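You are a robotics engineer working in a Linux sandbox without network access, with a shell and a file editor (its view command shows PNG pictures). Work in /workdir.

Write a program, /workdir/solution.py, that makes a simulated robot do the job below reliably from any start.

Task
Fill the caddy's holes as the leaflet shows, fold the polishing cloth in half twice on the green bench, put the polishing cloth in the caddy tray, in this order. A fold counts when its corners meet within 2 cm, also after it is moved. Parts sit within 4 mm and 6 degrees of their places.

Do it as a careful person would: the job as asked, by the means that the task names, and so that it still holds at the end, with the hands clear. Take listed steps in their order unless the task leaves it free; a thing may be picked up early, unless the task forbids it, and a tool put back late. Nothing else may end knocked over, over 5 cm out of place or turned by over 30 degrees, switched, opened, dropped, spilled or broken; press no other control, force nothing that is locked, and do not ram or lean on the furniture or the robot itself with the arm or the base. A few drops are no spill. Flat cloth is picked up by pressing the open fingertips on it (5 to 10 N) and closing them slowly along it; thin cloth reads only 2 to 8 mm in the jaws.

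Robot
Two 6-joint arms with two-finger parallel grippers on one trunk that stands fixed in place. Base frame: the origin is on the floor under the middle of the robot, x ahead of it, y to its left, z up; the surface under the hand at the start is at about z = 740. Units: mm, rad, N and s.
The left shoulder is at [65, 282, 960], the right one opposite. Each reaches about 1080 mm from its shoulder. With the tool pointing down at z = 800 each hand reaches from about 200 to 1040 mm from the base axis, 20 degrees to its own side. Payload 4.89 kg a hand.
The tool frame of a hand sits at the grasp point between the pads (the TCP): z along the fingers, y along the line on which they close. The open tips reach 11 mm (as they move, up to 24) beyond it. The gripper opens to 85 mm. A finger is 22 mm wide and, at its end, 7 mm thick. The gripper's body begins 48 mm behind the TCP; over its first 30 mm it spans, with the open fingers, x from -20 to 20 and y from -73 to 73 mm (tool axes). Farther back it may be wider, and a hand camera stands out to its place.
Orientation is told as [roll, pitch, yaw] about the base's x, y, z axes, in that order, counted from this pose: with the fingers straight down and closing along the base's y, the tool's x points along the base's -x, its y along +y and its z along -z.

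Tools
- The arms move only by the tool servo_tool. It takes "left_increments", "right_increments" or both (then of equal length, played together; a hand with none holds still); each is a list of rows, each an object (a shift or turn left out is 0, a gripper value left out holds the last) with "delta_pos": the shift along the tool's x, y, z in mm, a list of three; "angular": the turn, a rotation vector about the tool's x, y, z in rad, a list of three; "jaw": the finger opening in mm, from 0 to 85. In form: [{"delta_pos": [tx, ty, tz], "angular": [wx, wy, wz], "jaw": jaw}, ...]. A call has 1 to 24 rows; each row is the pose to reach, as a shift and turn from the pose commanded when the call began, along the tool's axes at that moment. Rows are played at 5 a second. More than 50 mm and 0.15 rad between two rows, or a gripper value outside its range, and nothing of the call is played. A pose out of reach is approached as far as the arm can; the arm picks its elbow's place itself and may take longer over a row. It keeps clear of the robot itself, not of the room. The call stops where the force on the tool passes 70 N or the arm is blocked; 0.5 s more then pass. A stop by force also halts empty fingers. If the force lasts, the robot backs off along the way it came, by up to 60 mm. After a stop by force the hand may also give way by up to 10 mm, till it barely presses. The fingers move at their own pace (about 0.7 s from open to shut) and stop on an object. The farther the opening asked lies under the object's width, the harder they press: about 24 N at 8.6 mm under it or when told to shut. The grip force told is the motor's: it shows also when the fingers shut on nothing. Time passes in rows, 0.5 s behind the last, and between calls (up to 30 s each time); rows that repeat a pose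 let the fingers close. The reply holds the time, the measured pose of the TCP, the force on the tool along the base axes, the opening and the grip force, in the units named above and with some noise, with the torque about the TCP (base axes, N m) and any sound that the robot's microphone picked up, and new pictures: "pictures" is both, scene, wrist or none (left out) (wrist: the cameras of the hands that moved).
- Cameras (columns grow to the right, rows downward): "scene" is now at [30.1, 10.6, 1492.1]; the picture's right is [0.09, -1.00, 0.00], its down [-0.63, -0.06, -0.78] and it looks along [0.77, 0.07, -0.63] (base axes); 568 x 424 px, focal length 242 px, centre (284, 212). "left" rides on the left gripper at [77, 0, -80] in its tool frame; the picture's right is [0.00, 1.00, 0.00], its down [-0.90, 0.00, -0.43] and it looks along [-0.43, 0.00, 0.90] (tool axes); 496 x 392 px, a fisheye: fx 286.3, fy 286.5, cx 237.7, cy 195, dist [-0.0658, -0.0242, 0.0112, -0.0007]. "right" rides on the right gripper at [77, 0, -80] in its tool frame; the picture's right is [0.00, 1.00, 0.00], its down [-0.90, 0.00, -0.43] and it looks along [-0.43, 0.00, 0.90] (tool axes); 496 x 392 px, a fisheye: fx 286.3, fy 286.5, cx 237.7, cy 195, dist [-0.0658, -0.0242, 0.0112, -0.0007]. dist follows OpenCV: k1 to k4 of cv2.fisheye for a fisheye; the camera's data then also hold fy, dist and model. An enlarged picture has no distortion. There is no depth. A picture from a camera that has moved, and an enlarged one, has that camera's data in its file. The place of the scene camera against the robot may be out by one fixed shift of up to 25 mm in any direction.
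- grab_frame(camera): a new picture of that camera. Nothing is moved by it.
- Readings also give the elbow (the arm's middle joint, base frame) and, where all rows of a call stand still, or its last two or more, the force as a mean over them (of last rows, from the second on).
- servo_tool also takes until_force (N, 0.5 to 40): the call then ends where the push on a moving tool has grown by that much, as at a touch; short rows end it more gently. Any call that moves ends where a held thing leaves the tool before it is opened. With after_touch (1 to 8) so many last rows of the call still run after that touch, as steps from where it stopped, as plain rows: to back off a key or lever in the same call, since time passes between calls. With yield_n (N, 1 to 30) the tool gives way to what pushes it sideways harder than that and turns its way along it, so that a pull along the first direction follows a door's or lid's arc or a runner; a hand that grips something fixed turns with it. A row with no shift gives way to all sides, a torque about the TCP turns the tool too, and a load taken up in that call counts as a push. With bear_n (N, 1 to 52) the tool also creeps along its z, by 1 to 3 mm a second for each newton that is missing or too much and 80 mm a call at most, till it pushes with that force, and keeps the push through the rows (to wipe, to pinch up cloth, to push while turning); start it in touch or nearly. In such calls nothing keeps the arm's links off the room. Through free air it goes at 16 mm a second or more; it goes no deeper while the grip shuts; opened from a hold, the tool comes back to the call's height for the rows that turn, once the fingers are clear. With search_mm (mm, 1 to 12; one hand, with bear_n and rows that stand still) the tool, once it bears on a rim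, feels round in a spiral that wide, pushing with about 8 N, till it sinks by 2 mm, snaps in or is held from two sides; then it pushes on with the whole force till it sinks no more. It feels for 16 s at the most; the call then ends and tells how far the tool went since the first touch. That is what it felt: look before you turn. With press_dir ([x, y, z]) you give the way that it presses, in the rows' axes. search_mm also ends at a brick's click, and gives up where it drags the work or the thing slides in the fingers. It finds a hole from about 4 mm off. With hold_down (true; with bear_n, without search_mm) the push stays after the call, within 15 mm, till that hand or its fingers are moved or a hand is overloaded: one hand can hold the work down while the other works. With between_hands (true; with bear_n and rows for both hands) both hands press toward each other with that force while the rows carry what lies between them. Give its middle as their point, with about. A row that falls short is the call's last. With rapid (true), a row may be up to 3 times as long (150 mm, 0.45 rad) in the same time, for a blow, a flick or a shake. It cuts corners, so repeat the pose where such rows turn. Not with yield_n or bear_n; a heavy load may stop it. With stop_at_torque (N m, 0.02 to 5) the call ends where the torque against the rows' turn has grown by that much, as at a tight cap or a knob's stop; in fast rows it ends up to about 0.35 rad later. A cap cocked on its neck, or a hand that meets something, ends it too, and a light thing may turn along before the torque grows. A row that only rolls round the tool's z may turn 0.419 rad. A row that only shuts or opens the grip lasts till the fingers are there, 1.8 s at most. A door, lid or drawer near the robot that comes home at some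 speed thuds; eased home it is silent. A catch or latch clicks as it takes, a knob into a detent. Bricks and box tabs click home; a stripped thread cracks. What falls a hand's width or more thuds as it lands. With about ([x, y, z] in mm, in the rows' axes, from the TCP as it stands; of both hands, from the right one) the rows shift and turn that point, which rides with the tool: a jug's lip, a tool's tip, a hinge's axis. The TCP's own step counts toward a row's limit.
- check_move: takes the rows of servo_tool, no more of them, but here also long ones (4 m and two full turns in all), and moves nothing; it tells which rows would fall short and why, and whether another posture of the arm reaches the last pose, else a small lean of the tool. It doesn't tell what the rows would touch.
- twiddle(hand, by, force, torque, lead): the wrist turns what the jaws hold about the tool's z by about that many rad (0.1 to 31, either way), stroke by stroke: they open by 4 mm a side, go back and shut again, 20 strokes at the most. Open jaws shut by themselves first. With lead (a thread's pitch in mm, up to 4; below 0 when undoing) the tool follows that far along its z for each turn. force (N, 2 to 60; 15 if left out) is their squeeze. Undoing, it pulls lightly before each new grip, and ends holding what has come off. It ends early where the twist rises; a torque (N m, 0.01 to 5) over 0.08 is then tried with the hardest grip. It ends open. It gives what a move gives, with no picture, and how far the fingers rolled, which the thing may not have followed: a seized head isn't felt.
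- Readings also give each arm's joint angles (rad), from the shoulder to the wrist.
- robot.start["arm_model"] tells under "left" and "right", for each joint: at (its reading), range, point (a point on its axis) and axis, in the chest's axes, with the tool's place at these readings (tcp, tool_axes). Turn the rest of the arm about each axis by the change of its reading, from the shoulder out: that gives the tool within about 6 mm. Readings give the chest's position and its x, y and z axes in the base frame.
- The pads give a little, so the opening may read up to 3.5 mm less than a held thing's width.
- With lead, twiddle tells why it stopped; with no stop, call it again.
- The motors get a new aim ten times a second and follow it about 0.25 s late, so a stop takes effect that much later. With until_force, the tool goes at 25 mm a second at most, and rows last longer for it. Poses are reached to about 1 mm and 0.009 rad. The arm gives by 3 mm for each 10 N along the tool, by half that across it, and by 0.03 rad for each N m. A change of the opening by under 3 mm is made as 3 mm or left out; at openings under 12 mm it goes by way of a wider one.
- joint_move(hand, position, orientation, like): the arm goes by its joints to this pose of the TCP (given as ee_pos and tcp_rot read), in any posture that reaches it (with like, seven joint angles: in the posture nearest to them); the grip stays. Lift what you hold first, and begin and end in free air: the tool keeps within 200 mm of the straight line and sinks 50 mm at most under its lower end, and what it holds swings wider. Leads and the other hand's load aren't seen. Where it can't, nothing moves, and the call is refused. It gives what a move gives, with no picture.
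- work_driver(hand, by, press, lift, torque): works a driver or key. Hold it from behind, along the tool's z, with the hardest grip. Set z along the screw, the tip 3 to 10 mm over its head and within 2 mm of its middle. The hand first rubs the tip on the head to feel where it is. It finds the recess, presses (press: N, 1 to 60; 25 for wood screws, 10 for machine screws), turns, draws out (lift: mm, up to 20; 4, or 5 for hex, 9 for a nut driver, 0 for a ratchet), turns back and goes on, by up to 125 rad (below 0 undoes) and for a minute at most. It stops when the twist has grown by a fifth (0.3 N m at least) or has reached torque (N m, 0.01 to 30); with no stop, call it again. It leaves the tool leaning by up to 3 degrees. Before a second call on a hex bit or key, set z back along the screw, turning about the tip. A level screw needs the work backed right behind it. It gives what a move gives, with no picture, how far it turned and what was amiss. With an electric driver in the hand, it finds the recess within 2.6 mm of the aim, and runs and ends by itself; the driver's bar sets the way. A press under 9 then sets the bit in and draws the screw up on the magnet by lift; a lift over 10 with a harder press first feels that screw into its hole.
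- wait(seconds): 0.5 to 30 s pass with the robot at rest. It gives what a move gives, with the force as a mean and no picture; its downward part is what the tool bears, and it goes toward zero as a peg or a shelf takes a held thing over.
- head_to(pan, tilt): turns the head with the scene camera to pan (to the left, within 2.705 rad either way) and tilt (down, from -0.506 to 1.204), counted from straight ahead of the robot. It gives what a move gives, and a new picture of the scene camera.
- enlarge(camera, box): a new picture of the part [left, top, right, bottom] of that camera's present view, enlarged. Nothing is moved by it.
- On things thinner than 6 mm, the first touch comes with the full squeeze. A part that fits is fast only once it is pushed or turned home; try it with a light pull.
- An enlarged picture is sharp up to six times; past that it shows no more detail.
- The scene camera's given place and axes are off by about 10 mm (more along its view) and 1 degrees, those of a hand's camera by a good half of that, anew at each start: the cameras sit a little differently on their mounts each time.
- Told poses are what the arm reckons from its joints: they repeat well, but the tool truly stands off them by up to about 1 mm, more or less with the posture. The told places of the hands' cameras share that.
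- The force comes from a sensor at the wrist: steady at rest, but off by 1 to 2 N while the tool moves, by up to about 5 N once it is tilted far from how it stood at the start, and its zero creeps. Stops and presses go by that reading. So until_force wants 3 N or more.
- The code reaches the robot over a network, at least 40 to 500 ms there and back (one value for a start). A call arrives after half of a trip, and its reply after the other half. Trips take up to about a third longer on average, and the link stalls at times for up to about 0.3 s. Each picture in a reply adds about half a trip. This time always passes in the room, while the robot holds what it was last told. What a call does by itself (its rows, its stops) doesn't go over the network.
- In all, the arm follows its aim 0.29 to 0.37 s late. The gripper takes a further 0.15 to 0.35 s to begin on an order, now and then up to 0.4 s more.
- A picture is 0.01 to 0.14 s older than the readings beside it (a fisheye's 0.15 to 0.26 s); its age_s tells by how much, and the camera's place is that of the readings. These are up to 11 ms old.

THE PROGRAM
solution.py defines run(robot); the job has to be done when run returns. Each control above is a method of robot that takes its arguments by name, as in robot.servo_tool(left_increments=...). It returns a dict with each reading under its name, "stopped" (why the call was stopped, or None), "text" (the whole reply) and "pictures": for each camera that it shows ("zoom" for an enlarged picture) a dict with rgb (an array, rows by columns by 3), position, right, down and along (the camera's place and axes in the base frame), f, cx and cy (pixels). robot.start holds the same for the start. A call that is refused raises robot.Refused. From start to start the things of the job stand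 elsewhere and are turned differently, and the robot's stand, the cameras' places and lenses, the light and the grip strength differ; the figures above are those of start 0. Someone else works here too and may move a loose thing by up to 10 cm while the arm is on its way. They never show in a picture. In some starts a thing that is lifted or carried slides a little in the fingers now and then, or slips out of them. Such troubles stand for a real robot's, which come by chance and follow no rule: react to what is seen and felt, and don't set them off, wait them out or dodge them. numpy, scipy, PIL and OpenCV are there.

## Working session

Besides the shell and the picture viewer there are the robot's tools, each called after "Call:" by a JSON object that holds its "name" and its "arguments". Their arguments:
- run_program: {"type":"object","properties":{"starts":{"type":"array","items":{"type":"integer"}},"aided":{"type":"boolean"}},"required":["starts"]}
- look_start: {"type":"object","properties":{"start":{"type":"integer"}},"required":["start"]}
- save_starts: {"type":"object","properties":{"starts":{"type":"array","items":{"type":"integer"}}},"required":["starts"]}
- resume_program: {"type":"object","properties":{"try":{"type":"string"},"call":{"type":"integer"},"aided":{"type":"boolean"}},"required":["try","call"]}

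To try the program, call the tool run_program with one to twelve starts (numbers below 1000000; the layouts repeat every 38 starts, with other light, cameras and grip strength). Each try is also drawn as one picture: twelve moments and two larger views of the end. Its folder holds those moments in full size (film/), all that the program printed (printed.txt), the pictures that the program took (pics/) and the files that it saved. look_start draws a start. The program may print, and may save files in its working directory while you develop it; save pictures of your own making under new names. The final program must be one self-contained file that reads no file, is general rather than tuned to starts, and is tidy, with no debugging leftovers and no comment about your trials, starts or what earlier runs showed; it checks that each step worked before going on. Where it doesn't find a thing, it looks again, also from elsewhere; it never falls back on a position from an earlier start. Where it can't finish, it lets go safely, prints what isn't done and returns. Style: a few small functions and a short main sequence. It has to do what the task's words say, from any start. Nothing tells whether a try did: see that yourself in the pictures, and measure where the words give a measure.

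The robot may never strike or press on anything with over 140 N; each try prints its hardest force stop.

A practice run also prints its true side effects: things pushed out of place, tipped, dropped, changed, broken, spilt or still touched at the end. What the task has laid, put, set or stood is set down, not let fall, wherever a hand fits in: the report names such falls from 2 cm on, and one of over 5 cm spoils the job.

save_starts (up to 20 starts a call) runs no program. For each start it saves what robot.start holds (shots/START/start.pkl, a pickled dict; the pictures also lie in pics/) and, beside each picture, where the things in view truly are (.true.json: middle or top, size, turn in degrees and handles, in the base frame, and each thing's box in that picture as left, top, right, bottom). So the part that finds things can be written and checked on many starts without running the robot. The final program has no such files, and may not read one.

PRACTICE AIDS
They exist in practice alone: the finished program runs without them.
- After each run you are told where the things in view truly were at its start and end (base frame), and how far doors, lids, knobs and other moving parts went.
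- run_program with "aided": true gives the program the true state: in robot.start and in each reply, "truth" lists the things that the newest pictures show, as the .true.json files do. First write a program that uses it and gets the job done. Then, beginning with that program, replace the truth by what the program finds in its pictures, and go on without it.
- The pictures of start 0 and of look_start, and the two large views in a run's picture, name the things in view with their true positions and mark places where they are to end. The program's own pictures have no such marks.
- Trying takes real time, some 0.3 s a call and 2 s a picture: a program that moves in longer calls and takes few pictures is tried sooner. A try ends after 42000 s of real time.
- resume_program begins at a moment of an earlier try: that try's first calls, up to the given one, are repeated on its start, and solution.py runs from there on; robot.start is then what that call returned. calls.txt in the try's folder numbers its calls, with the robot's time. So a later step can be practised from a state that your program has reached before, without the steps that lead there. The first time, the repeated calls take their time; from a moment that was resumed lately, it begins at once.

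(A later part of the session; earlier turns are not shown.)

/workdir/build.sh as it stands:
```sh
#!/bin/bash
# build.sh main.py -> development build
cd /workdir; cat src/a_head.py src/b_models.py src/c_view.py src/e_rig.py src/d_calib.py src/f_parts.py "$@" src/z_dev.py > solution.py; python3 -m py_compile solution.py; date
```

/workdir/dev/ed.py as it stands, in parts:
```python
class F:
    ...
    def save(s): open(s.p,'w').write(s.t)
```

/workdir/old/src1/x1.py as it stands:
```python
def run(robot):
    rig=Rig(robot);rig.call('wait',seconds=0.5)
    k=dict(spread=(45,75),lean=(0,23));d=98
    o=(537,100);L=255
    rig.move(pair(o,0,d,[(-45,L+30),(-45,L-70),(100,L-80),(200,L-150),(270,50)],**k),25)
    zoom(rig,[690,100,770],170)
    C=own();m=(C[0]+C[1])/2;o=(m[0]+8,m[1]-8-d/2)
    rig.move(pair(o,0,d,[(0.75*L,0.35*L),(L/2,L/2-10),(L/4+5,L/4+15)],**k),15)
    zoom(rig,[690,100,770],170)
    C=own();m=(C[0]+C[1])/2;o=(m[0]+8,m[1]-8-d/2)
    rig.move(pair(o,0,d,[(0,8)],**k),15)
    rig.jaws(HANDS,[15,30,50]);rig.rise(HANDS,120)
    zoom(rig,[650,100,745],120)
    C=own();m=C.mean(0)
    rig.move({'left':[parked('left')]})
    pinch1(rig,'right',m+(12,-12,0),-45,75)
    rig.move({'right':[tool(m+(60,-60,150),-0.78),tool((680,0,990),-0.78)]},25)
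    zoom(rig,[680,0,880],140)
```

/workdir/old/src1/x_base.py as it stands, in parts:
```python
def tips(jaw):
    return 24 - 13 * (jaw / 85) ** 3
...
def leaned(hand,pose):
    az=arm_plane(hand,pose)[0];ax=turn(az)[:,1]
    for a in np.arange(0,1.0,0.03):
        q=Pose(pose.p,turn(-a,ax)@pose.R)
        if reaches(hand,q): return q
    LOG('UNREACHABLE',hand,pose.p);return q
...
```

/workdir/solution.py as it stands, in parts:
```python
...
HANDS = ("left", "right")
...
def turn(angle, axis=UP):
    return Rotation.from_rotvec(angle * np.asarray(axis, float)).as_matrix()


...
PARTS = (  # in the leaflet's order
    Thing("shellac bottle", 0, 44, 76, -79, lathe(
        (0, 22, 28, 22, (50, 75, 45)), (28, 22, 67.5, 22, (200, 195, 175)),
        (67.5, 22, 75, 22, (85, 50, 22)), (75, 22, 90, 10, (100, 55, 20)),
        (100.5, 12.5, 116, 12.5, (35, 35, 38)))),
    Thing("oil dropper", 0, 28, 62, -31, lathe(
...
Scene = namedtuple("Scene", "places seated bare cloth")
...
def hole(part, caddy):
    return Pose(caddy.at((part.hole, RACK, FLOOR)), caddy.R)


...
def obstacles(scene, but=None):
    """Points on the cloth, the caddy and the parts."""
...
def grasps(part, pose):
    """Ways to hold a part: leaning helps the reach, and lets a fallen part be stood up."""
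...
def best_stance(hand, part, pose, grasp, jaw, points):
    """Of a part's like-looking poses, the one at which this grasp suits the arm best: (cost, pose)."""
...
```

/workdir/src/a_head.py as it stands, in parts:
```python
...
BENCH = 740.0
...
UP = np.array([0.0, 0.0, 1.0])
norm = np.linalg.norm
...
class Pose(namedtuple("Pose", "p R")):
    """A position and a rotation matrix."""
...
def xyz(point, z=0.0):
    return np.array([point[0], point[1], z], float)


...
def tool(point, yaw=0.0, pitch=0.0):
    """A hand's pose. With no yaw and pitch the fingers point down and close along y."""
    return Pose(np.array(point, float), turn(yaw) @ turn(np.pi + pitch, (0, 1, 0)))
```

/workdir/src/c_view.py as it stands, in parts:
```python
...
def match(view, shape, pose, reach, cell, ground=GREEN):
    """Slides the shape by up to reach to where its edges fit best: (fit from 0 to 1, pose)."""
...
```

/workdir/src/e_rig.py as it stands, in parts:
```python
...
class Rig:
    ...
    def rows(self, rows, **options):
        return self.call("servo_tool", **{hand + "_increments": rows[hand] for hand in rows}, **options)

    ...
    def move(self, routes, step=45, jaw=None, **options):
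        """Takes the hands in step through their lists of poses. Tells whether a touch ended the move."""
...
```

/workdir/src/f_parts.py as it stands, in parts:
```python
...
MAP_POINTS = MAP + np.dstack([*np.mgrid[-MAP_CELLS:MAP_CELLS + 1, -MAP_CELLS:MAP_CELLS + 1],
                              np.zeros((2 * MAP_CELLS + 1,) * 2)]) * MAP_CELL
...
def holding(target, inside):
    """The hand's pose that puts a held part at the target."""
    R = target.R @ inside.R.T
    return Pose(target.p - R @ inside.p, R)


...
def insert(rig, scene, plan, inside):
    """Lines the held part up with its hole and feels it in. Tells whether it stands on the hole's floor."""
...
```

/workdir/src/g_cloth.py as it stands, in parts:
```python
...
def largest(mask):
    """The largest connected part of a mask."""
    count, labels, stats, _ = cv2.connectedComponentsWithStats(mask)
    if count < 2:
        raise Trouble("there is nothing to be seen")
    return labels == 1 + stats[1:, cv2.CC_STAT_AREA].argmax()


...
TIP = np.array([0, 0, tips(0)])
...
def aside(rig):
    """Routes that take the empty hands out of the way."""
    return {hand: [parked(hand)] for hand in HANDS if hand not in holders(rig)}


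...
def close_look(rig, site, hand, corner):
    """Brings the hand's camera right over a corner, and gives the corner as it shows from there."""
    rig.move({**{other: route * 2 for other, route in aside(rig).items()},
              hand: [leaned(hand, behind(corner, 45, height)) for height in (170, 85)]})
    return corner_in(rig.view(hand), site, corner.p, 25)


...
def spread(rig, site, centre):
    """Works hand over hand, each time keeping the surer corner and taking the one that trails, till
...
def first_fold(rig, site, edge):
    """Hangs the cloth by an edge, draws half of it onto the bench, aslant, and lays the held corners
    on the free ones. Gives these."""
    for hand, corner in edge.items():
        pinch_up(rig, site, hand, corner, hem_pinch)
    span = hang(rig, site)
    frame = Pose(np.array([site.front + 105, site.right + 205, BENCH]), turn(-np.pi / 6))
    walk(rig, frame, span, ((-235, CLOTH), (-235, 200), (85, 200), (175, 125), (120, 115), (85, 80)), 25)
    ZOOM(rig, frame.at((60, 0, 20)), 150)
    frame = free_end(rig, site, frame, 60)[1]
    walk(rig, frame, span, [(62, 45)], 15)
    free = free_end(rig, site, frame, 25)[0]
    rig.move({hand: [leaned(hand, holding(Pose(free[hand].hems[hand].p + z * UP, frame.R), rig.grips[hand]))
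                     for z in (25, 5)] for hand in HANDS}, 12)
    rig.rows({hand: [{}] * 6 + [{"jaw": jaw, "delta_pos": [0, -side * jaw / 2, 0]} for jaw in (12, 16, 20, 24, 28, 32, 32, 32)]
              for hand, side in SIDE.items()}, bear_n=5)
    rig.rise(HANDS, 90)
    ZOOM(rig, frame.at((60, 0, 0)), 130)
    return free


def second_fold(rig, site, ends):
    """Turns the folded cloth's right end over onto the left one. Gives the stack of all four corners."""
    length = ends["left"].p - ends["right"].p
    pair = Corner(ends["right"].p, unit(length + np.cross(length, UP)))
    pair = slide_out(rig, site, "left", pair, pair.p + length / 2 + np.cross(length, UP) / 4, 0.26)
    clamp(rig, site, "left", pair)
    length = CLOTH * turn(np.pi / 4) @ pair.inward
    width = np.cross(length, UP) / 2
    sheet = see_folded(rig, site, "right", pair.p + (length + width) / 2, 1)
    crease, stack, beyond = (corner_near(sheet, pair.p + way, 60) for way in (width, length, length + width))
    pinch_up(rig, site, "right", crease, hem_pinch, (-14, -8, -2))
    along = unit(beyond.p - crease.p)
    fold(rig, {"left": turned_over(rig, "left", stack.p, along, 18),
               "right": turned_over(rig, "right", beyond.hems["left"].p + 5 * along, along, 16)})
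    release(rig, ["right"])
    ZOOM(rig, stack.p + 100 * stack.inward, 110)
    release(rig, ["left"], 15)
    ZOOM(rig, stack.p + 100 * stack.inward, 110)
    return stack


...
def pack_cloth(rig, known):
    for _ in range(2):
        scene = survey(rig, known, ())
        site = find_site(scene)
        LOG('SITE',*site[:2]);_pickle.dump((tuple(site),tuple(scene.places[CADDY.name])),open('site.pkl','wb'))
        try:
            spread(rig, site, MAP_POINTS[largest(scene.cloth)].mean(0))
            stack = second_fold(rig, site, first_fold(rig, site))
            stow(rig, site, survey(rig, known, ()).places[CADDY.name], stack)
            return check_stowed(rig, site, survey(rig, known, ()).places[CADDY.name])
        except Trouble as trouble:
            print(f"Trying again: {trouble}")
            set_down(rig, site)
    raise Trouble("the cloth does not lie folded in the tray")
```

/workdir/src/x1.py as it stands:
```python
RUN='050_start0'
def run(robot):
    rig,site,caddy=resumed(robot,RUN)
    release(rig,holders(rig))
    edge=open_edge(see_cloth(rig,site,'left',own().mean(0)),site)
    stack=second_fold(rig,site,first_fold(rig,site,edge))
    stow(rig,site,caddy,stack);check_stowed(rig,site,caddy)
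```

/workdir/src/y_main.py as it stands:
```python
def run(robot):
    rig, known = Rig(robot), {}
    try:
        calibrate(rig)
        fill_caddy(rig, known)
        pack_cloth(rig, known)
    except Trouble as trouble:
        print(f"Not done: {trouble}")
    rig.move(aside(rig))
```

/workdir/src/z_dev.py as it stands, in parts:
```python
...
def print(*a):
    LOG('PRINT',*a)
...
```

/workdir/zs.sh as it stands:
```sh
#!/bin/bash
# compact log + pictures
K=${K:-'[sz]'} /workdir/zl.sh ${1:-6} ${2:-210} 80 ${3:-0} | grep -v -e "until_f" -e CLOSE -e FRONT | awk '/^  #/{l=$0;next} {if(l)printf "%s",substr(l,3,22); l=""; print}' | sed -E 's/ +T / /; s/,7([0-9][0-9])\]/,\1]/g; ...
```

```bash
cd /workdir && cat > /tmp/e.py <<'EOF'
import sys;sys.path.insert(0,'dev');from ed import F
f=F('g_cloth.py')
f.rep('''            spread(rig, site, MAP_POINTS[largest(scene.cloth)].mean(0))
            stack = second_fold(rig, site, first_fold(rig, site))
''','''            edge = spread(rig, site, MAP_POINTS[largest(scene.cloth)].mean(0))
            stack = second_fold(rig, site, first_fold(rig, site, edge))
''')
f.rep('''    rig.move({**{other: route * 2 for other, route in aside(rig).items()},
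              hand: [leaned(hand, tool(xyz(middle, BENCH + z) + TIP, -angle / 2)) for z in (90, 14)]}, 30, jaw=60)
    rig.rows({hand: [{}] * 8}, bear_n=5)
''','''    *over, down = (leaned(hand, tool(xyz(middle, BENCH + z + tips(60)), -angle / 2)) for z in (90, 25, 0))
    rig.move({**{other: route * 2 for other, route in aside(rig).items()}, hand: over}, 30, jaw=60)
    rig.move({hand: [down]}, 3, until_force=4)
    rig.rows({hand: [{}] * 6}, bear_n=5)
''')
f.rep('''holding(Pose(free[hand].hems[hand].p + z * UP, frame.R), rig.grips[hand]))''','''holding(Pose(free[hand].hems[hand].p + frame.R @ (-12, 0, z), frame.R), rig.grips[hand]))''')
f.rep('beyond.hems["left"].p + 5 * along','beyond.hems["left"].p + 2 * along')
f.save()
EOF
python3 /tmp/e.py && ./build.sh src/g_cloth.py src/x_base.py src/x1.py && cat zl.sh && grep -n "bear_n': 5" -B3 -A6 runs/059_start0/log.txt | cut -c1-260 | head -40
```

```text
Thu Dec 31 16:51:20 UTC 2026
#!/bin/bash
# latest run (or $R): log and my pictures.  zl.sh cols height width [from]
cd /workdir; R=${R:-$(ls runs | sort -n | tail -1)}; echo $R; awk -v a=${A:-0} '/^  #/{n=substr($1,2)+0} n>=a' runs/$R/log.txt | grep -v -e 'TRUE [^p]' -e 'TRUE polishing caddy' -e enlar -e grab_ -e "'pictures'" | sed -E 's/      TRUE polishing cloth/   T/; s/servo t=[0-9.]+\/[0-9]+ //; s/([0-9]{2,})\.[0-9]+/\1/g; s/, /,/g; s/np.float64//g; /until|bear/!s/ F\[[^]]*\]//g; s/\[ *-?[01] +-?[01] +(-?[0-9]+)\]/a\1/g; s/ g[0-9]+//g; s/\]\] .*/]]/' | cut -c1-${3:-170} | uniq | grep -v "${X:-^$}"
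K=${K-z} python3 dev/my.py ${R%%_*} ${1:-6} ${2:-225} ${R##*start}:${4:-0}:; date
64-FREE [  1.7 140.    2. ] [   2.  -142.8    2. ]
65-  #33 servo t=429.6/189 L5 [709.6 230.9 771.2] [   0    1 -120] F[0.4 -0.4 0.1] w2.0 g24 R5 [600.8 32.4 770.2] [-1  0 60] F[0.6 -0.3 0.4] w2.0 g23 
66-      TRUE polishing cloth [[696, 274, 753], [719, 252, 754], [582, 13, 751], [554, 29, 746]] 0.49 760.0
67:  #34 servo t=433.2/206 L14 [696.2 238.8 765.3] [   0    1 -120] F[1.2 -0.1 3.8] w32.3 g0 R14 [588.0 39.8 765.7] [-1  0 60] F[1.5 -1.2 4.8] w32.7 g0 {'bear_n': 5}
68-      TRUE polishing cloth [[692, 277, 751], [705, 262, 744], [573, 24, 746], [553, 29, 743]] 0.5 756.0
69-  #35 servo t=434.8/209 L4 [695.8 239.0 852.8] [   0    1 -120] F[0.3 -0.5 -0.5] w32.0 g0 R4 [587.2 39.7 854.3] [ 0  0 60] F[-0.1 0.0 -0.2] w32.3 g0 
70-      TRUE polishing cloth [[694, 275, 754], [706, 264, 744], [569, 21, 743], [553, 28, 743]] 0.5 755.0
71-  #36 enlar t=None/210 {'camera': 'scene', 'box': [228, 222, 313, 286]}
72-  #37 servo t=440.6/213 L24 [684.9 114.7 779.1] [0 0 0] F[0.5 0.1 0.1] w60.1 g0 R24 [540.5 -520.8 1118.7] [0 0 0] F[0.2 0.2 0.2] w60.4 g0 
73:  #38 servo t=442.9/217 L8 [684.2 114.4 763.6] [0 0 0] F[0.2 0.0 0.3] w60.1 g0 {'bear_n': 5}
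74:  #39 servo t=445.3/223 L8 [635.0 124.0 760.9] [0 0 0] F[1.9 -0.5 3.8] w60.4 g1 {'bear_n': 5}
75-      TRUE polishing cloth [[659, 284, 753], [672, 273, 744], [528, 28, 743], [514, 32, 743]] 0.5 755.0
76-  #40 servo t=446.7/226 L3 [634.0 124.1 838.3] [0 0 0] F[0.4 -0.1 -0.7] w60.4 g0 
77-      TRUE polishing cloth [[659, 284, 753], [671, 273, 744], [528, 29, 743], [513, 33, 743]] 0.5 755.0
78-  #41 servo t=448.7/227 L6 [546.1 48.9 849.4] [ 0  0 15] F[0.4 -0.4 0.5] w60.1 g0 R6 [540.2 -519.7 1120.0] [0 0 0] F[0.2 -0.6 0.0] w60.4 g0 
79-  #42 servo t=449.7/228 L1 [546.1 48.9 848.9] [ 0  0 15] F[0.5 -0.2 0.3] w60.1 g0 {'pictures': 'wrist'}
80-CLOSE [502.   37.3] (515,33) d20 off[ 2. 13.]
81-  #43 servo t=450.9/230 L1 [546.1 48.9 848.9] [ 0  0 15] F[0.3 -0.2 0.6] w60.1 g0 {'pictures': 'wrist'}
82-FRONT 528.0 526.0
83-  #44 servo t=453.0/231 L6 [612.1 58.2 778.2] [0 0 0] F[0.2 0.1 0.4] w60.1 g0 R6 [539.4 -520.8 1120.1] [0 0 0] F[0.2 -0.1 -0.1] w60.4 g0 
84:  #45 servo t=455.4/235 L8 [611.9 58.4 763.7] [0 0 0] F[0.3 0.0 0.5] w60.1 g0 {'bear_n': 5}
85-      TRUE polishing cloth [[659, 284, 753], [671, 273, 744], [527, 29, 745], [513, 33, 743]] 0.5 755.0
86:  #46 servo t=456.6/238 L2 [600.8 62.7 760.9] [0 0 0] F[1.7 -0.8 2.4] w60.4 g1 {'bear_n': 5}
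87-      TRUE polishing cloth [[659, 285, 753], [672, 273, 744], [516, 38, 740], [509, 35, 738]] 0.5 757.0
88-  #47 servo t=457.9/240 L3 [600.6 63.1 840.0] [0 0 0] F[0.3 0.1 -0.7] w60.1 g0 
89-      TRUE polishing cloth [[659, 285, 753], [672, 273, 744], [516, 39, 741], [508, 35, 738]] 0.5 757.0
90-  #48 servo t=459.7/241 L5 [547.4 48.6 849.4] [ 0  0 15] F[0.3 -0.4 0.3] w60.1 g0 R5 [540.2 -519.5 1120.0] [0 0 0] F[0.2 -0.1 -0.1] w60.4 g0 
91-  #49 servo t=460.7/242 L1 [547.5 48.8 849.6] [ 0  0 15] F[0.3 0.1 0.2] w60.1 g0 {'pictures': 'wrist'}
92-CLOSE [504.   37.3] (508,36) d5 off[1. 8.]
--
141-OBLONG 0.53 0.53 0.26 0.93
142-CLOSE [659.6 286.4] (661,289) d36 off[ 3. 10.]
143-  #77 servo t=525.9/390 L14 [688.6 190.4 778.1] [  0   0 -33] F[0.3 0.2 0.2] w60.1 g0 R14 [539.8 -520.1 1120.2] [0 0 0] F[-0.3 -0.3 -0.4] w60.4 g0 
144:  #78 servo t=528.3/394 L8 [688.7 190.6 762.6] [  0   0 -33] F[0.0 -0.3 0.4] w60.1 g0 {'bear_n': 5}
145-      TRUE polishing cloth [[655, 281, 750], [667, 275, 743], [688, 281, 748], [663, 286, 756]] 0.26 767.0
146:  #79 servo t=533.9/413 L24 [615.7 46.4 761.6] [ 0  0 23] F[1.3 1.8 6.6] w60.4 g2 {'bear_n': 5}
147-      TRUE polishing cloth [[521, 72, 749], [532, 78, 742], [539, 98, 747], [521, 80, 753]] 0.26 767.0
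148:  #80 servo t=535.5/418 L4 [602.9 22.4 761.8] [ 0  0 33] F[1.2 1.8 4.9] w60.4 g2 {'bear_n': 5}
149-      TRUE polishing cloth [[506, 32, 749], [516, 40, 742], [519, 61, 747], [504, 40, 752]] 0.26 767.0
150-  #81 servo t=536.9/421 L3 [602.6 22.0 839.5] [ 0  0 33] F[0.3 0.0 -0.6] w60.1 g0 
```

Call:
{"name": "resume_program", "arguments": {"try": "050_start0", "call": 161, "aided": true}}

```text
start 0: the program ran to its end; ended at 576 s after 96 calls; force stops 0; side effects: none; picture: runs/060_start0/film.png
truly, at the start (base frame, mm): polishing caddy middle [767.0, -276.0, 754.0], turned -172.0 degrees; shellac bottle middle [718.0, -39.0, 798.0], turned -84.0 degrees; oil dropper middle [851.0, 420.0, 791.0], turned -8.0 degrees; beeswax jar middle [902.0, 326.0, 767.0], turned -168.0 degrees; cork block middle [847.0, 226.0, 762.0], turned -57.0 degrees; polishing cloth middle [637.0, 325.0, 760.0], its own corners [[568.0, 421.0, 741.0], [669.0, 353.0, 741.0], [614.0, 224.0, 741.0], [697.0, 249.0, 746.0]], 18% lying open; green bench top [878.0, 80.0, 740.0], turned -90.0 degrees; caddy tray top [761.0, -238.0, 746.0], turned -172.0 degrees
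truly, at the end (base frame, mm): polishing caddy middle [767.0, -276.0, 754.0], turned -172.0 degrees; shellac bottle middle [860.0, -374.0, 804.0], turned -106.0 degrees; oil dropper middle [813.0, -380.0, 797.0], turned -79.0 degrees; beeswax jar middle [757.0, -387.0, 773.0], turned 140.0 degrees; cork block middle [699.0, -395.0, 768.0], turned -172.0 degrees; polishing cloth middle [763.0, -233.0, 749.0], its own corners [[820.0, -151.0, 754.0], [815.0, -155.0, 753.0], [816.0, -157.0, 753.0], [818.0, -155.0, 755.0]], 26% lying open; green bench top [878.0, 80.0, 740.0], turned -90.0 degrees; caddy tray top [761.0, -238.0, 746.0], turned -172.0 degrees
real 613
```

```bash
cd /workdir && ./zs.sh 5 240 | tail -50
```

```text
#17 R2 [670 -58 767] a 866,192,57 | 671,195,45 | 659,-77,40 | 869,-5,53
#18 L12 [550 211 1090] 566,249,812 | 537,232,1068 | 542,-36,1061 | 564,-11,811
 557,249,810 | 537,232,1068 | 542,-36,1061 | 556,-4,809
 559,249,811 | 537,232,1068 | 542,-36,1061 | 540,-5,809
#21 L24 [675 246 964] 607,331,50 | 673,271,942 | 541,35,936 | 523,84,688
#22 L14 [762 197 845] 708,276,52 | 760,222,822 | 626,-12,817 | 555,34,45
FREE [ -3.5 153   2. ] [ -13 -130    2. ]
#25 L4 [741 219 809] a 706,278,52 | 741,244,85 | 599,13,81 | 556,35,45
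 706,278,52 | 741,243,85 | 599,13,81 | 556,35,45
FREE [ -1.2 141   2. ] [   1.7 -141    2. ]
#27 L6 [709 241 770] a 705,282,49 | 709,265,46 | 566,33,44 | 556,35,42
#28 L14 [696 249 765] 684,295,46 | 681,282,42 | 556,38,53 | 554,34,42
#29 L4 [696 249 854] a 683,294,50 | 683,284,46 | 555,38,53 | 554,34,42
#35 L8 [635 124 760] a 627,300,49 | 627,290,46 | 503,40,52 | 503,35,38
#36 L3 [634 124 838] a 627,299,50 | 627,290,46 | 502,40,51 | 502,35,38
#43 L9 [519 44 762] [ 627,299,50 | 627,290,46 | 505,40,57 | 505,33,49
#44 L2 [511 43 758] [ 627,299,50 | 627,290,46 | 509,39,63 | 506,35,54
#45 L1 [507 44 760] [ 627,298,51 | 627,289,47 | 504,40,62 | 506,35,60
#47 R15 [616 115 1173] 627,298,51 | 627,289,47 | 504,40,62 | 506,35,60
SHEET 0.48 (517,28) d13 (509,58) d15 (627,300) d10 (752,239) d20 (614,-27) d21
OBLONG 0.51 1.02 0.48 0.92
#53 R15 [597 6.0 766] 627,296,51 | 627,288,47 | 504,40,62 | 506,35,60
#54 R2 [597 5.1 767] a 627,296,51 | 627,288,47 | 504,40,63 | 506,35,61
#55 R8 [599 18 849] a1 627,296,51 | 627,288,47 | 504,40,63 | 505,35,61
#59 R14 [600 14 765] a 627,296,51 | 627,288,47 | 504,40,63 | 506,35,61
#61 L24 [575 178 872] 634,303,51 | 633,295,47 | 577,179,877 | 582,176,879
#62 L20 [624 288 772] 634,304,51 | 634,297,48 | 624,293,74 | 632,296,73
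#64 R2 [707 233 778] [ 634,305,50 | 634,298,48 | 622,295,73 | 630,298,72
#65 R8 [710 224 916] [ 633,305,51 | 635,299,49 | 637,293,65 | 641,301,70
#67 L2 [621 290 771] [ 632,307,46 | 634,301,45 | 638,297,59 | 639,302,66
#68 L8 [605 314 892] [ 633,307,47 | 634,300,46 | 636,300,49 | 636,306,56
#70 L21 [707 194 1169]SHEET 0.26 (563,180) d11 (634,308) d18 (757,240) d23 (692,108) d21
OBLONG 0.51 0.52 0.26 0.96
#75 L24 [612 48 761] a 514,81,47 | 520,78,46 | 521,80,49 | 517,82,55
#76 L4 [604 22 761] a3 502,39,46 | 509,37,45 | 510,39,49 | 505,40,56
#77 L3 [603 21 839] a3 502,39,46 | 509,37,45 | 509,39,49 | 505,40,55
#84 R9 [519 33 763] [- 505,39,52 | 510,37,50 | 510,39,50 | 505,40,56
#85 R2 [510 33 757] [- 506,38,55 | 510,36,52 | 510,39,53 | 505,40,57
#86 R1 [506 32 760] [- 506,38,59 | 510,36,57 | 510,38,57 | 505,39,62
#87 R2 [506 32 760] [-TRAY ((2.7),45,0,0.4,(14))
#88 R24 [673 -193 1104 680,-191,1103 | 678,-195,1100 | 681,-195,1100 | 679,-192,1106
#89 R6 [706 -300 1108] 713,-303,1108 | 710,-305,1104 | 712,-306,1104 | 711,-303,1110
 714,-303,1107 | 711,-305,1103 | 713,-306,1104 | 712,-303,1109
#91 R22 [803 -167 782] 810,-171,82 | 806,-172,78 | 808,-174,78 | 807,-170,84
#92 R2 [803 -168 782] 813,-166,80 | 809,-167,76 | 811,-168,77 | 811,-166,81
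#93 R8 [808 -151 912] 820,-151,54 | 815,-155,53 | 816,-157,53 | 818,-155,55
#95 L9 [540 520 1119] SHEET 0.26 (821,-150) d2 (678,-175) d9 (705,-323) d16 (847,-291) d52
STOWED 81
OBLONG 0.51 0.53 0.26 0.97
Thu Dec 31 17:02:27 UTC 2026
```

View /workdir/view/a.png

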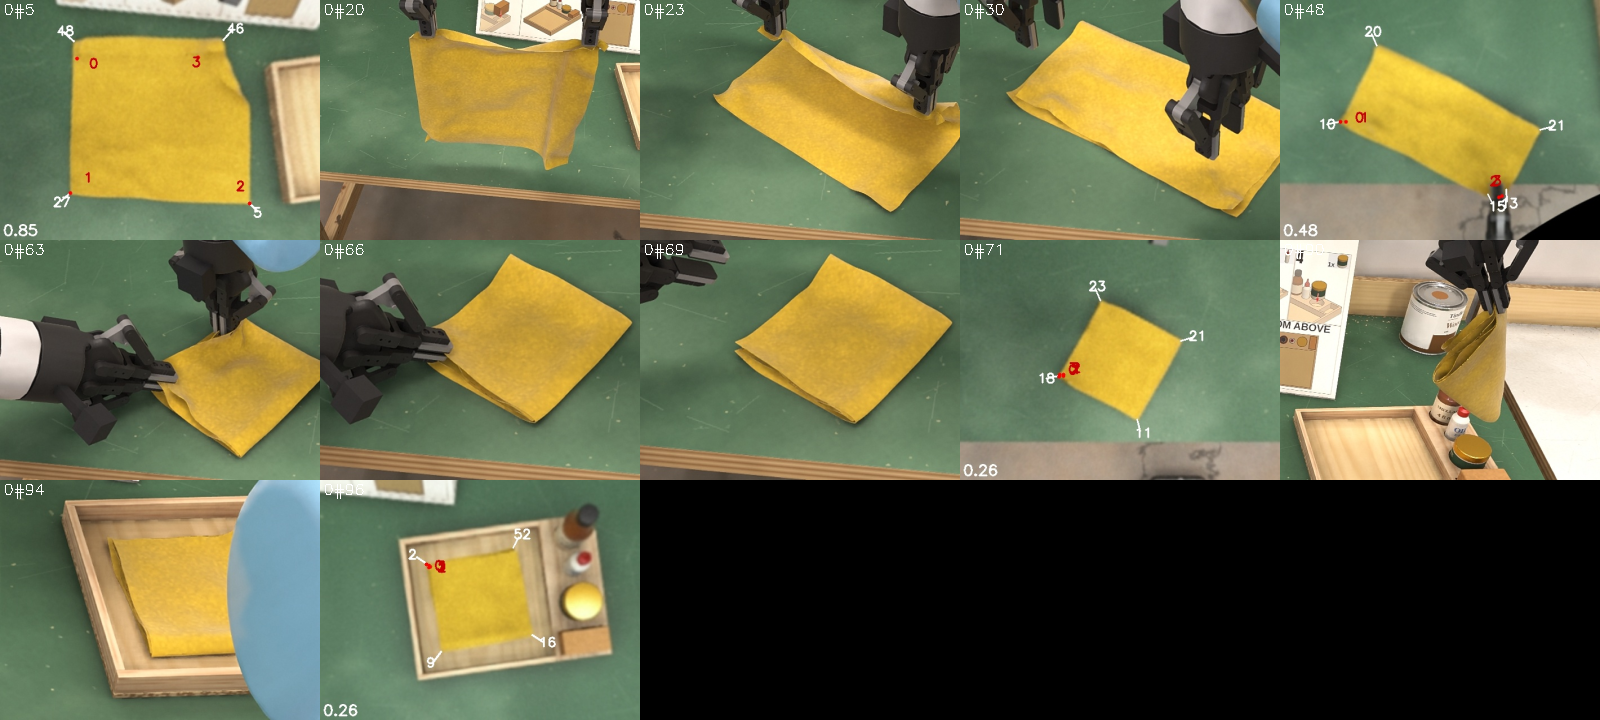

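```bash
cd /workdir && cat > dev/cfit.py <<'EOF'
import sys,glob,re,ast,numpy as np
np.set_printoptions(precision=1,suppress=True,linewidth=200)
H={'shellac':-79,'oil':-31,'beeswax':24,'cork':83}
def Rz(a): a=np.radians(a);return np.array([[np.cos(a),-np.sin(a)],[np.sin(a),np.cos(a)]])
for run in sys.argv[2:]:
  for d in sorted(glob.glob(f'/workdir/runs/{run}_start*')):
    T={};out='';k=0
    for l in open(d+'/log.txt'):
        if m:=re.match(r' +TRUE (\w+) (\w+) (\[[^\]]*\]) (\S+)',l):
            if m[2]!='cloth': T[m[1]]=(np.array(ast.literal_eval(m[3])),float(m[4]) if m[4]!='None' else 0)
        w=l.replace('[',' ').replace(']',' ').split()
        if l.startswith('plan'):
            part=w[1];k=0
            if part not in sys.argv[1] or w[3]!='True' or 'polishing' not in T: part=None;continue
            c,y=T['polishing'];h=c[:2]+Rz(y)@(H[part],108.5)
            out+=f'\n   {part[:4]} {w[5][0]} l{w[6]} survey{(np.array(w[10:12],float)-h)@Rz(y)}'
        elif l.startswith('caddy fit') and part and k<3:
            c,y=T['polishing'];h=c[:2]+Rz(y)@(H[part],108.5)
            e=np.array(w[3:5],float)+Rz(float(w[6]))@(H[part],108.5)-h
            out+=f' | f{w[2]} {e@Rz(y)} a{(float(w[6])-y+180)%360-180:.1f}'
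        elif l.startswith('depth') and part and k<3:
            k+=1;c,y=T['polishing'];h=c[:2]+Rz(y)@(H[part],108.5)
            out+=f' part{(T[part][0][:2]-h)@Rz(y)} a{(T[part][1]-y+90)%180-90:.1f} d{w[3]}'
        elif l.startswith('SITE'): break
    print(d.split('start')[-1],'\n'.join(out.split('\n')[1:3]))
EOF
python3 dev/cfit.py cork 050 038; grep -n "def insert" -A28 old/f_parts_v1.py
```

```text
0    cork r l0.0 survey[ 2.7 -0.1] | f0.49 [2.2 0.3] a-0.4 part[ 0.9 -0.1] a0.0 d3.6
10    cork l l2.5 survey[-0.5  0.7]
   cork l l0.0 survey[-0.1  0.7] | f0.51 [-0.3  0.5] a-0.1 part[-0.5  0.4] a-1.0 d0.2
12    cork l l0.0 survey[-0.2 -0.9] | f0.49 [ 0.8 -1.2] a-0.2 part[-0.3 -1.3] a0.0 d0.
15    cork r l0.0 survey[-0.7  2. ] | f0.31 [ 2.2 -0.5] a-0.7 part[ 3.3 -0.5] a-1.0 d22.2 | f0.26 [ 4.  -1.6] a-1.7 part[ 3.6 -1.4] a-2.0 d22.1 | f0.25 [ 3.5 -1.2] a-1.5 part[ 0.8 -2.4] a-2.0 d22.2
18 
19    cork r l0.0 survey[2.2 1.3] | f0.54 [2.  0.7] a-0.7 part[0.7 0.8] a-1.0 d3.6
2    cork r l5.0 survey[-0.5  0.2] | f0.6 [-0.8  0.9] a0.3 part[-0.   0.4] a1.0 d0.2
21    cork r l0.0 survey[-0.4 -0.8] | f0.35 [ 0.9 -0.1] a-0.7 part[3.8 0.5] a-1.0 d22. | f0.34 [ 1.3 -0.2] a-0.8 part[ 3.9 -0.5] a-1.0 d22. | f0.33 [ 1.4 -0.6] a-1.0 part[0.8 0.2] a-1.0 d21.6
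3    cork r l0.0 survey[-1.3  0.8] | f0.48 [0.3 1.9] a0.6 part[-1.1  1.3] a0.0 d21.9 | f0.47 [0.1 1.8] a0.6 part[-1.1  1.3] a0.0 d0.1
4    cork r l0.0 survey[ 1.7 -0. ] | f0.37 [ 1.4 -1.3] a-0.5 part[ 1.3 -1.3] a0.0 d22.3 | f0.37 [ 1.8 -1.6] a-0.7 part[ 1.3 -1.3] a-1.0 d22.3 | f0.38 [ 1.7 -1.6] a-0.6 part[-0.  -1.6] a0.0 d22.2
5    cork r l0.0 survey[-0.3  0. ] | f0.29 [ 2.7 -1.7] a-1.3 part[ 3.9 -1.2] a-1.0 d22.4 | f0.24 [ 5.1 -2.8] a-2.4 part[ 6.5 -2.6] a-2.0 d22.4 | f0.19 [ 9.4 -3.5] a-3.9
   cork r l0.0 survey[-0.1 -0.1] | f0.28 [ 2.6 -1.8] a-1.3 part[ 3.9 -1.2] a-1.0 d22. | f0.22 [ 4.7 -2.7] a-2.5 part[ 6.1 -3.5] a-3.0 d21.8 | f0.19 [ 9.9 -2.8] a-3.9
9    cork r l0.0 survey[0.3 0.2] | f0.3 [-0.9 -0.8] a-0.2 part[-0.5 -0.6] a1.0 d-0.2
1    cork r l0.0 survey[ 1.6 -0. ] | f0.3 [ 1.9 -1.8] a-0.7 part[ 1.8 -2. ] a0.0 d25.9
11 
13 
14    cork r l0.0 survey[ 3.7 -2.4] | f0.5 [ 2.4 -1.6] a-0.7 part[ 1.2 -1.6] a-1.0 d21.8
16    cork r l0.0 survey[ 0.8 -1. ] | f0.5 [1.8 0.1] a-0.4 part[ 1.  -0.2] a-1.0 d0.2
17 
20    cork l l0.0 survey[-0.3  0. ] | f0.32 [ 1.9 -2.1] a-1.3 part[ 2.7 -2.2] a-1.0 d22.1
25    cork r l0.0 survey[-0.5  0.4] | f0.3 [ 0.4 -0.2] a-0.2 part[ 2.7 -0.6] a0.0 d22.
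31    cork r l5.0 survey[ 1.5 -1. ] | f0.43 [ 0.9 -1.3] a-0.2 part[ 0.1 -0.3] a1.0 d-0.4
6    cork r l0.0 survey[-0.6  0.7] | f0.28 [ 2.5 -0.8] a-0.9 part[3.  0.2] a-1.0 d22.1
7    cork r l0.0 survey[1.7 0.2] | f0.32 [-0.3 -0.4] a-0.3 part[-1.   0.5] a0.0 d22.
8 
228:def insert(rig, scene, part, plan, inside):
229-    """Lines the held part up with its hole and lowers it till it stands on the hole's floor."""
230-    hand, caddy = plan.hand, scene.places[CADDY.name]
231-    in_caddy = relative(caddy, plan.target)
232-    for _ in range(3):
233-        view = rig.view(hand)
234-        fit, caddy = refine(view, CADDY, caddy, (2, 0.7))
235-        if fit < 0.2:
236-            raise Trouble("the caddy is not where it was")
237-        LOG('caddy fit',fit,caddy.p,np.degrees(heading(caddy.R[:,0])))
238-        pose = joined(rig.pose(hand), inside)
239-        f2, p2 = match(view, part.shape, pose, 6, 0.6, WOOD)
240-        LOG('in hand fit',f2,p2.p-pose.p)
241-        seat = holding(joined(caddy, in_caddy), inside)
242-        rig.move({hand: [seat.shifted(26 * UP)]}, 10)
243-        rig.move({hand: [seat.shifted(25 * UP)]})
244-        rig.move({hand: [seat.shifted(-4 * UP)]}, 2, until_force=4)
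245-        LOG('depth',rig.pose(hand).p-seat.p)
246-        short = rig.pose(hand).p[2] - seat.p[2]
247-        if short > 3:
248-            feeling = {"search_mm": 4} if short > 16 else {}
249-            rig.rows({hand: [{}] * 8}, bear_n=8, press_dir=(-UP @ seat.R).tolist(), **feeling)
250-            LOG('searched',rig.pose(hand).p-seat.p)
251-        if rig.pose(hand).p[2] < seat.p[2] + 9:
252-            return
253-        rig.move({hand: [seat.shifted(34 * UP)]}, 10)
254-    raise Trouble(f"the {part.name} does not go into its hole")
255-
256-
```

```bash
cd /workdir && for p in shellac oil beeswax; do python3 dev/cfit.py $p 050 | sed -E 's/ a-?[0-9.]+ d/ d/g' | cut -c1-150; done; grep -n "d3.6" -c /dev/null; grep -A4 -B3 "^depth.*3\.6" runs/050_start0/log.txt | cut -c1-200
```

```text
0    shel r l0.0 survey[2.9 0.3] | f0.67 [2.1 0.5] a-0.2 part[0.5 1.5] d2.5
10    shel l l2.5 survey[-0.3  0.4] | f0.76 [-0.8  0.7] a0.1 part[-1.1  0.4] d-0.1
12    shel l l5.0 survey[0.3 0.8] | f0.72 [ 0.2 -0.6] a-0.0 part[ 0.1 -0.2] d0.2
15    shel r l0.0 survey[-1.4  0.9] | f0.47 [-1.1  0.5] a0.3 part[-1.8 -0.6] d0.1
18    shel l l0.0 survey[-0.6  0.5] | f0.45 [-0.9 -0.7] a0.1 part[-1.  -0.8] d-0.1
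19    shel r l0.0 survey[0.6 1.8]
   shel r l0.0 survey[0.4 1.9] | f0.83 [-0.3  1.1] a0.3 part[-1.8  0.9] d-0.2
2    shel l l0.0 survey[-1.3 -1.2]
   shel l l0.0 survey[-1.1 -1. ] | f0.58 [-1.  -0.7] a0.3 part[ 0.  -0.3] d0.3
21    shel r l0.0 survey[-0.8 -0.8] | f0.72 [-2.4 -1.4] a0.4 part[-1.8 -0.1] d0.3
3    shel r l5.0 survey[0.7 1.1] | f0.61 [1.  1.6] a-0.1 part[-1.4  0.3] d0.1
4    shel r l0.0 survey[ 1.  -0.1] | f0.44 [0.9 0. ] a-0.4 part[1.7 0.4] d5.2
5    shel r l0.0 survey[0.3 1.1] | f0.67 [-0.6 -0.3] a-0.1 part[-0.1  0.5] d-0.
9    shel r l0.0 survey[-0.3  0.2]
   shel r l0.0 survey[0.3 0.2] | f0.5 [-1.1 -0.2] a0.2 part[-0.6 -1.3] d0.1
0    oil r l0.0 survey[2.6 0.2] | f0.7 [1.7 0.3] a-0.3 part[-0.1  0.9] d-0.3
10    oil l l0.0 survey[-0.1  0.7] | f0.7 [-1.   0.4] a0.1 part[-1.8  0.3] d2.
12    oil l l0.0 survey[ 0.  -0.3] | f0.7 [ 0.4 -1.1] a-0.1 part[ 0.2 -1.4] d0.2
15    oil r l0.0 survey[-1.6  1. ] | f0.41 [-1.7  1.1] a0.5 part[-2.4  0.7] d-0.1
18    oil r l0.0 survey[-2.   0.2] | f0.47 [-1.8 -0.9] a0.2 part[-0.2 -0.5] d0.3
19    oil r l0.0 survey[0.9 2.4]
   oil r l0.0 survey[1.1 2.2] | f0.81 [-0.1  1.1] a0.2 part[-0.4  1.2] d3.3
2    oil l l2.5 survey[-1.5 -0.9] | f0.5 [-1.1 -0.4] a0.5 part[-1.3 -0.9] d1.5
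21    oil r l0.0 survey[-1.5 -0.9] | f0.7 [-1.3 -0.4] a0.3 part[-1.6  0.1] d-0.1
3    oil r l0.0 survey[-0.8  0.5] | f0.7 [0.  1.5] a0.4 part[0.4 0.4] d6.6
4    oil r l5.0 survey[1.8 0.7] | f0.49 [ 1.  -1.1] a-0.2 part[ 0.8 -1.3] d0.1
5    oil r l0.0 survey[-0.5  0.2] | f0.44 [  0.5 -11.9] a-0.3 part[  1.1 -11.9] d22. | f0.46 [ 0.  -0.7] a-0.2 part[ 0.7 -0.2] d-0.2
9    oil r l0.0 survey[-0.2  0.6] | f0.71 [-0.7 -0.2] a0.2 part[-0.1  0.1] d2.6
0    bees r l0.0 survey[2.9 0.3] | f0.57 [2.  0.4] a-0.3 part[1.4 0. ] d0.1
10    bees l l0.0 survey[-0.   0.6] | f0.52 [-0.8  0.8] a0.0 part[-0.2  0.7] d-0.1
12    bees l l0.0 survey[-0.3 -0.5]
   bees l l0.0 survey[ 0.  -0.3] | f0.6 [ 0.3 -0.8] a-0.1 part[ 0.5 -0.2] d0.2
15    bees l l5.0 survey[-1.6  1.6] | f0.5 [-1.3  1.3] a0.5 part[-0.1  1.3] d11.8
18    bees r l2.5 survey[-1.9 -0.1] | f0.34 [-1.8 -0.6] a0.1 part[-1.3 -0.2] d-0.1
19    bees r l0.0 survey[0.5 2.5]
   bees r l0.0 survey[0.6 2.4]
2    bees l l5.0 survey[-1.2 -0.8]
   bees l l5.0 survey[-1.4 -0.8]
21    bees r l5.0 survey[-1.5 -1.1] | f0.63 [-1.8 -0.5] a0.3 part[-0.3 -1. ] d20.8 | f0.62 [-0.7 -0.8] a0.2 part[ 0.7 -0.9] d0.1
3    bees r l0.0 survey[-1.3  0.2] | f0.63 [-0.1  1. ] a0.5 part[ 0.4 -0.2] d0.
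4    bees r l0.0 survey[ 1.5 -0.4] | f0.44 [ 1.7 -0.4] a-0.4 part[0.2 0.6] d0.3
5    bees r l0.0 survey[-0.3  0. ] | f0.39 [-0.1 -0.6] a-0.2 part[ 0.3 -0.8] d0.1
9    bees r l5.0 survey[0.  0.7] | f0.53 [-0.8  0.2] a0.2 part[0.9 0.6] d-0.1
0
  #126 servo t=272.4/295 R17 [697.9 -395.2 793.5] [-1  0  8] F[0.2 0.8 0.9] w70.0 g24 {'until_force': 4} stopped in row 16 (right hand): touch
      TRUE cork block [699.0, -395.0, 769.0] -172.0 1
      TRUE ash sample [652.0, -840.0, 749.0] -87.0 0
depth [0.5 0.  3.6]
  #127 servo t=274.8/299 R8 [697.9 -395.3 793.2] [0 0 8] F[-1.5 0.6 6.9] w70.0 g24 {'bear_n': 8}
searched [ 0.5 -0.1  3.3]
  #128 servo t=277.6/301 R2 [697.8 -395.3 793.3] [0 0 8] F[-0.1 0.8 0.3] w81.8 g0 
      TRUE cork block [699.0, -395.0, 768.0] -172.0 0
```

```bash
cd /workdir && cat > /tmp/j.py <<'EOF'
import glob,re,ast,numpy as np,collections
seen=collections.defaultdict(set);st=set()
for f in sorted(glob.glob('/workdir/runs/*/log.txt')):
    T={};n=0;H={};s=f.split('start')[1].split('/')[0]
    for l in open(f):
        if m:=re.match(r'  #(\d+) ',l):
            n=int(m[1]);Hp=dict(H)
            for h in re.finditer(r' ([LR])\d+ \[([^\]]*)\]',l): H[h[1]]=np.array(h[2].replace(',',' ').split(),float)
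        if m:=re.match(r' +TRUE ([a-z ]+) (\[.*\]) ',l):
            p=np.array(ast.literal_eval(m[2]),float);p=p.mean(0) if p.ndim>1 else p
            if m[1] in T and np.linalg.norm(p-T[m[1]])>25 and abs(p[2]-T[m[1]][2])<3 and all(np.linalg.norm(q-T[m[1]])>(220 if 'cloth' in m[1] else 60) for q in Hp.values()): seen[s].add((m[1],int(np.linalg.norm(p-T[m[1]]))//10*10))
            T[m[1]]=p;st.add(s)
print(sorted(st,key=int));print(dict(seen))
EOF
python3 /tmp/j.py
```

```text
['0', '1', '2', '3', '4', '5', '6', '7', '8', '9', '10', '11', '12', '13', '14', '15', '16', '17', '18', '19', '20', '21', '23', '25', '27', '31']
{'23': {('beeswax jar', 50)}, '15': {('cork block', 80)}, '2': {('beeswax jar', 60)}, '10': {('cork block', 80)}, '12': {('beeswax jar', 50)}, '19': {('beeswax jar', 60)}, '4': {('polishing cloth', 20)}, '9': {('cork block', 90)}}
```

```bash
cd /workdir && ls dev; ls shots | tr '\n' ' '; ls shots/18 shots/18/pics; grep -l plan_move dev/*.py; grep "^plan" runs/050_start18/log.txt | head -8
```

```text
cal.py
cfit.py
common.py
corn.py
ed.py
fix007.pkl
folds.py
inserts.py
layouts.py
meas.py
meas2.py
montage.py
my.py
pick.py
pinches.py
prof.py
seat.py
show.py
story.py
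t1.py
t_search.py
0 1 10 11 12 13 14 15 16 17 18 19 2 20 21 22 23 24 25 26 27 28 29 3 30 31 32 33 34 35 36 37 4 5 6 7 8 9 shots/18:
pics
start.pkl

shots/18/pics:
000_left.json
000_left.png
000_left.true.json
000_right.json
000_right.png
000_right.true.json
000_scene.json
000_scene.png
000_scene.true.json
plan shellac bottle True 0.0 left 0.0 [634.1 -61.9 740. ] [ 767.7 -106.8  746. ]
plan oil dropper True 0.05 right 0.0 [774.   83.6 740. ] [ 813.3 -116.   746. ]
plan beeswax jar True 7.08 right 2.5 [878.7  42.3 740. ] [ 867.4 -126.8  746. ]
plan cork block False 1.49 left 0.0 [877.1 251.9 740. ] [725.  25. 740.]
plan cork block False 0.52 left 0.0 [725.4  24.7 740. ] [725.  25. 740.]
plan cork block False 0.53 left 0.0 [726.   23.6 740. ] [725.  25. 740.]
plan cork block False 0.52 left 0.0 [726.2  24.4 740. ] [725.  25. 740.]
plan cork block False 0.54 left 0.0 [725.2  24.4 740. ] [725.  25. 740.]
```

```bash
cd /workdir && cat dev/common.py dev/layouts.py; ./build.sh src/g_cloth.py src/y_main.py; cat > dev/plans.py <<'EOF'
import sys,json,glob,os
sys.path.insert(0,'/workdir');os.chdir('/tmp')
from solution import *
def truth(s):
    T={}
    for f in glob.glob(f'/workdir/shots/{s}/pics/*.true.json'):
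        j=json.load(open(f))
        for t in (j if isinstance(j,list) else j['things']): T[t['name']]=t
    return T
if __name__=='__main__':
  for s in range(38):
    T=truth(s);c=T['polishing caddy'];caddy=Pose(xyz(c['centre'],BENCH),turn(np.radians(c['yaw'])))
    places={'caddy':caddy};out=[]
    for part in PARTS:
        places[part.name]=Pose(np.array([700,100,BENCH]),np.eye(3))
        scene=Scene(places,set(),None,np.zeros(MAP_POINTS.shape[:2]))
        pts=obstacles(scene,part)
        r=[(best_stance(h,part,hole(part,caddy),g,g.width+10,pts)[0]+g.cost,h[0],g.cost*4) for h in HANDS for g in grasps(part,places[part.name]) if g.width==part.width]
        a=min(x for x in r if x[2]<=20);b=min(r)
        out.append(f'{a[0]:4.0f}{a[1]}{a[2]:<3.0f}'+(f'({b[0]:.0f}{b[1]}{b[2]:.0f})' if a!=b else ''))
        places[part.name]=hole(part,caddy)
    print(s,c['centre'][:2],c['yaw'],*out)
EOF
python3 dev/plans.py
```

```text
import json,pickle,sys,glob,os
import numpy as np,cv2
sys.path.insert(0,'/workdir/dev')
from montage import montage
np.set_printoptions(precision=2,suppress=True,linewidth=200)
def truth(s):
    T={}
    for c in ['scene','left','right']:
        for t in json.load(open(f'/workdir/shots/{s}/pics/000_{c}.true.json'))['things']: T[t['name']]=t
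    return T
def start(s): return pickle.load(open(f'/workdir/shots/{s}/start.pkl','rb'))
def loadpic(p):
    p=p.rsplit('.',1)[0]
    d=json.load(open(p+'.json'))
    d={k:(np.array(v) if isinstance(v,list) else v) for k,v in d.items()}
    d['rgb']=cv2.imread(p+'.png')[...,::-1].copy()
    return d
def project(pic,P):
    d=np.asarray(P,float)-pic['position']
    x,y,z=d@pic['right'],d@pic['down'],d@pic['along']
    if pic.get('model')=='fisheye':
        r=np.hypot(x,y)+1e-9;t=np.arctan2(r,z);k=pic['dist']
        s=t*(1+k[0]*t**2+k[1]*t**4+k[2]*t**6+k[3]*t**8)/r
    else: s=1/np.maximum(z,1e-6)
    return np.stack([pic['cx']+pic['f']*x*s,pic['cy']+pic.get('fy',pic['f'])*y*s],-1)
def ortho(pic,c,half,z,res=1):
    g=np.arange(half,-half,-res)
    X,Y=np.meshgrid(c[0]+g,c[1]+g,indexing='ij')
    uv=project(pic,np.stack([X,Y,np.full_like(X,z)],-1)).astype(np.float32)
    return cv2.remap(pic['rgb'],uv[...,0],uv[...,1],cv2.INTER_CUBIC)
import re
def picmap(run):
    "call number -> {camera: path}"
    run=run if run.startswith('/') else '/workdir/runs/'+run
    calls=[int(re.match(r'\s*#(\d+)',l)[1]) for l in open(run+'/log.txt') if l.startswith('  #') and ("'pictures'" in l or re.match(r'\s*#\d+ (enlar|grab_|head_)',l))]
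    G={}
    for f in sorted(glob.glob(run+'/pics/*.png'),key=lambda f:int(os.path.basename(f).split('_')[0])):
        n,c=os.path.basename(f)[:-4].split('_',1)
        G.setdefault(int(n),{})[c]=f
    return dict(zip(calls,list(G.values())[-len(calls):]))
def lib(*extra):
    ns={'LOG':lambda *a:None}
    for f in ('a_head','b_models','c_view','e_rig','d_calib','f_parts')+extra: exec(compile(open(f'/workdir/src/{f}.py').read(),f'/workdir/src/{f}.py','exec'),ns)
    return ns
def getview(ns,run,n,cam=None):
    m=picmap(run)[n];cam=cam or next(iter(m));M=pickle.load(open(f'/workdir/runs/{run}/mounts.pkl','rb'));h=cam
    if cam=='zoom':
        l=next(l for l in open(f'/workdir/runs/{run}/log.txt') if l.startswith(f'  #{n} '));h=re.search(r"'camera': '(\w+)'",l)[1]
    return ns['View'](loadpic(m[cam]),M.get(h,np.zeros(6)))
import sys;sys.path.insert(0,'/workdir/dev')
from common import *
S=0.2;ims=[]
for s in range(38):
    T=truth(s);im=np.full((150,270,3),255,np.uint8)
    px=lambda p:(int((700-p[1])*S),int((1200-p[0])*S))
    b=T.get('green bench',{'top':[0,0],'size':[0,0]});c=b['top'];hx,hy=b['size'][1]/2,b['size'][0]/2
    cv2.rectangle(im,px((c[0]-hx,c[1]-hy)),px((c[0]+hx,c[1]+hy)),(150,200,150),-1)
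    def box(t,cen,col):
        a=np.radians(t['yaw']);R=np.array([[np.cos(a),-np.sin(a)],[np.sin(a),np.cos(a)]])
        P=[np.array(cen[:2])+R@(i*t['size'][0]/2,j*t['size'][1]/2) for i,j in((-1,-1),(1,-1),(1,1),(-1,1))]
        cv2.fillPoly(im,[np.array([px(p) for p in P])],col)
    box(T['polishing caddy'],T['polishing caddy']['centre'],(40,80,140));box(T['caddy tray'],T['caddy tray']['top'],(140,180,220))
    if 'polishing cloth' in T: cv2.fillPoly(im,[np.array([px(p) for p in T['polishing cloth']['corners']])],(0,220,240))
    for y in(420,-420): cv2.circle(im,px((60,y)),int(925*S),(255,0,0) if y>0 else (0,0,255),1)
    cv2.putText(im,str(s),(3,14),0,0.5,(0,0,0));ims.append(im)
ims+=[ims[0]*0]*2
cv2.imwrite('/workdir/view/a.png',np.vstack([np.hstack(ims[i:i+5]) for i in range(0,40,5)]))
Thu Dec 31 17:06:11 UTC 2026
```

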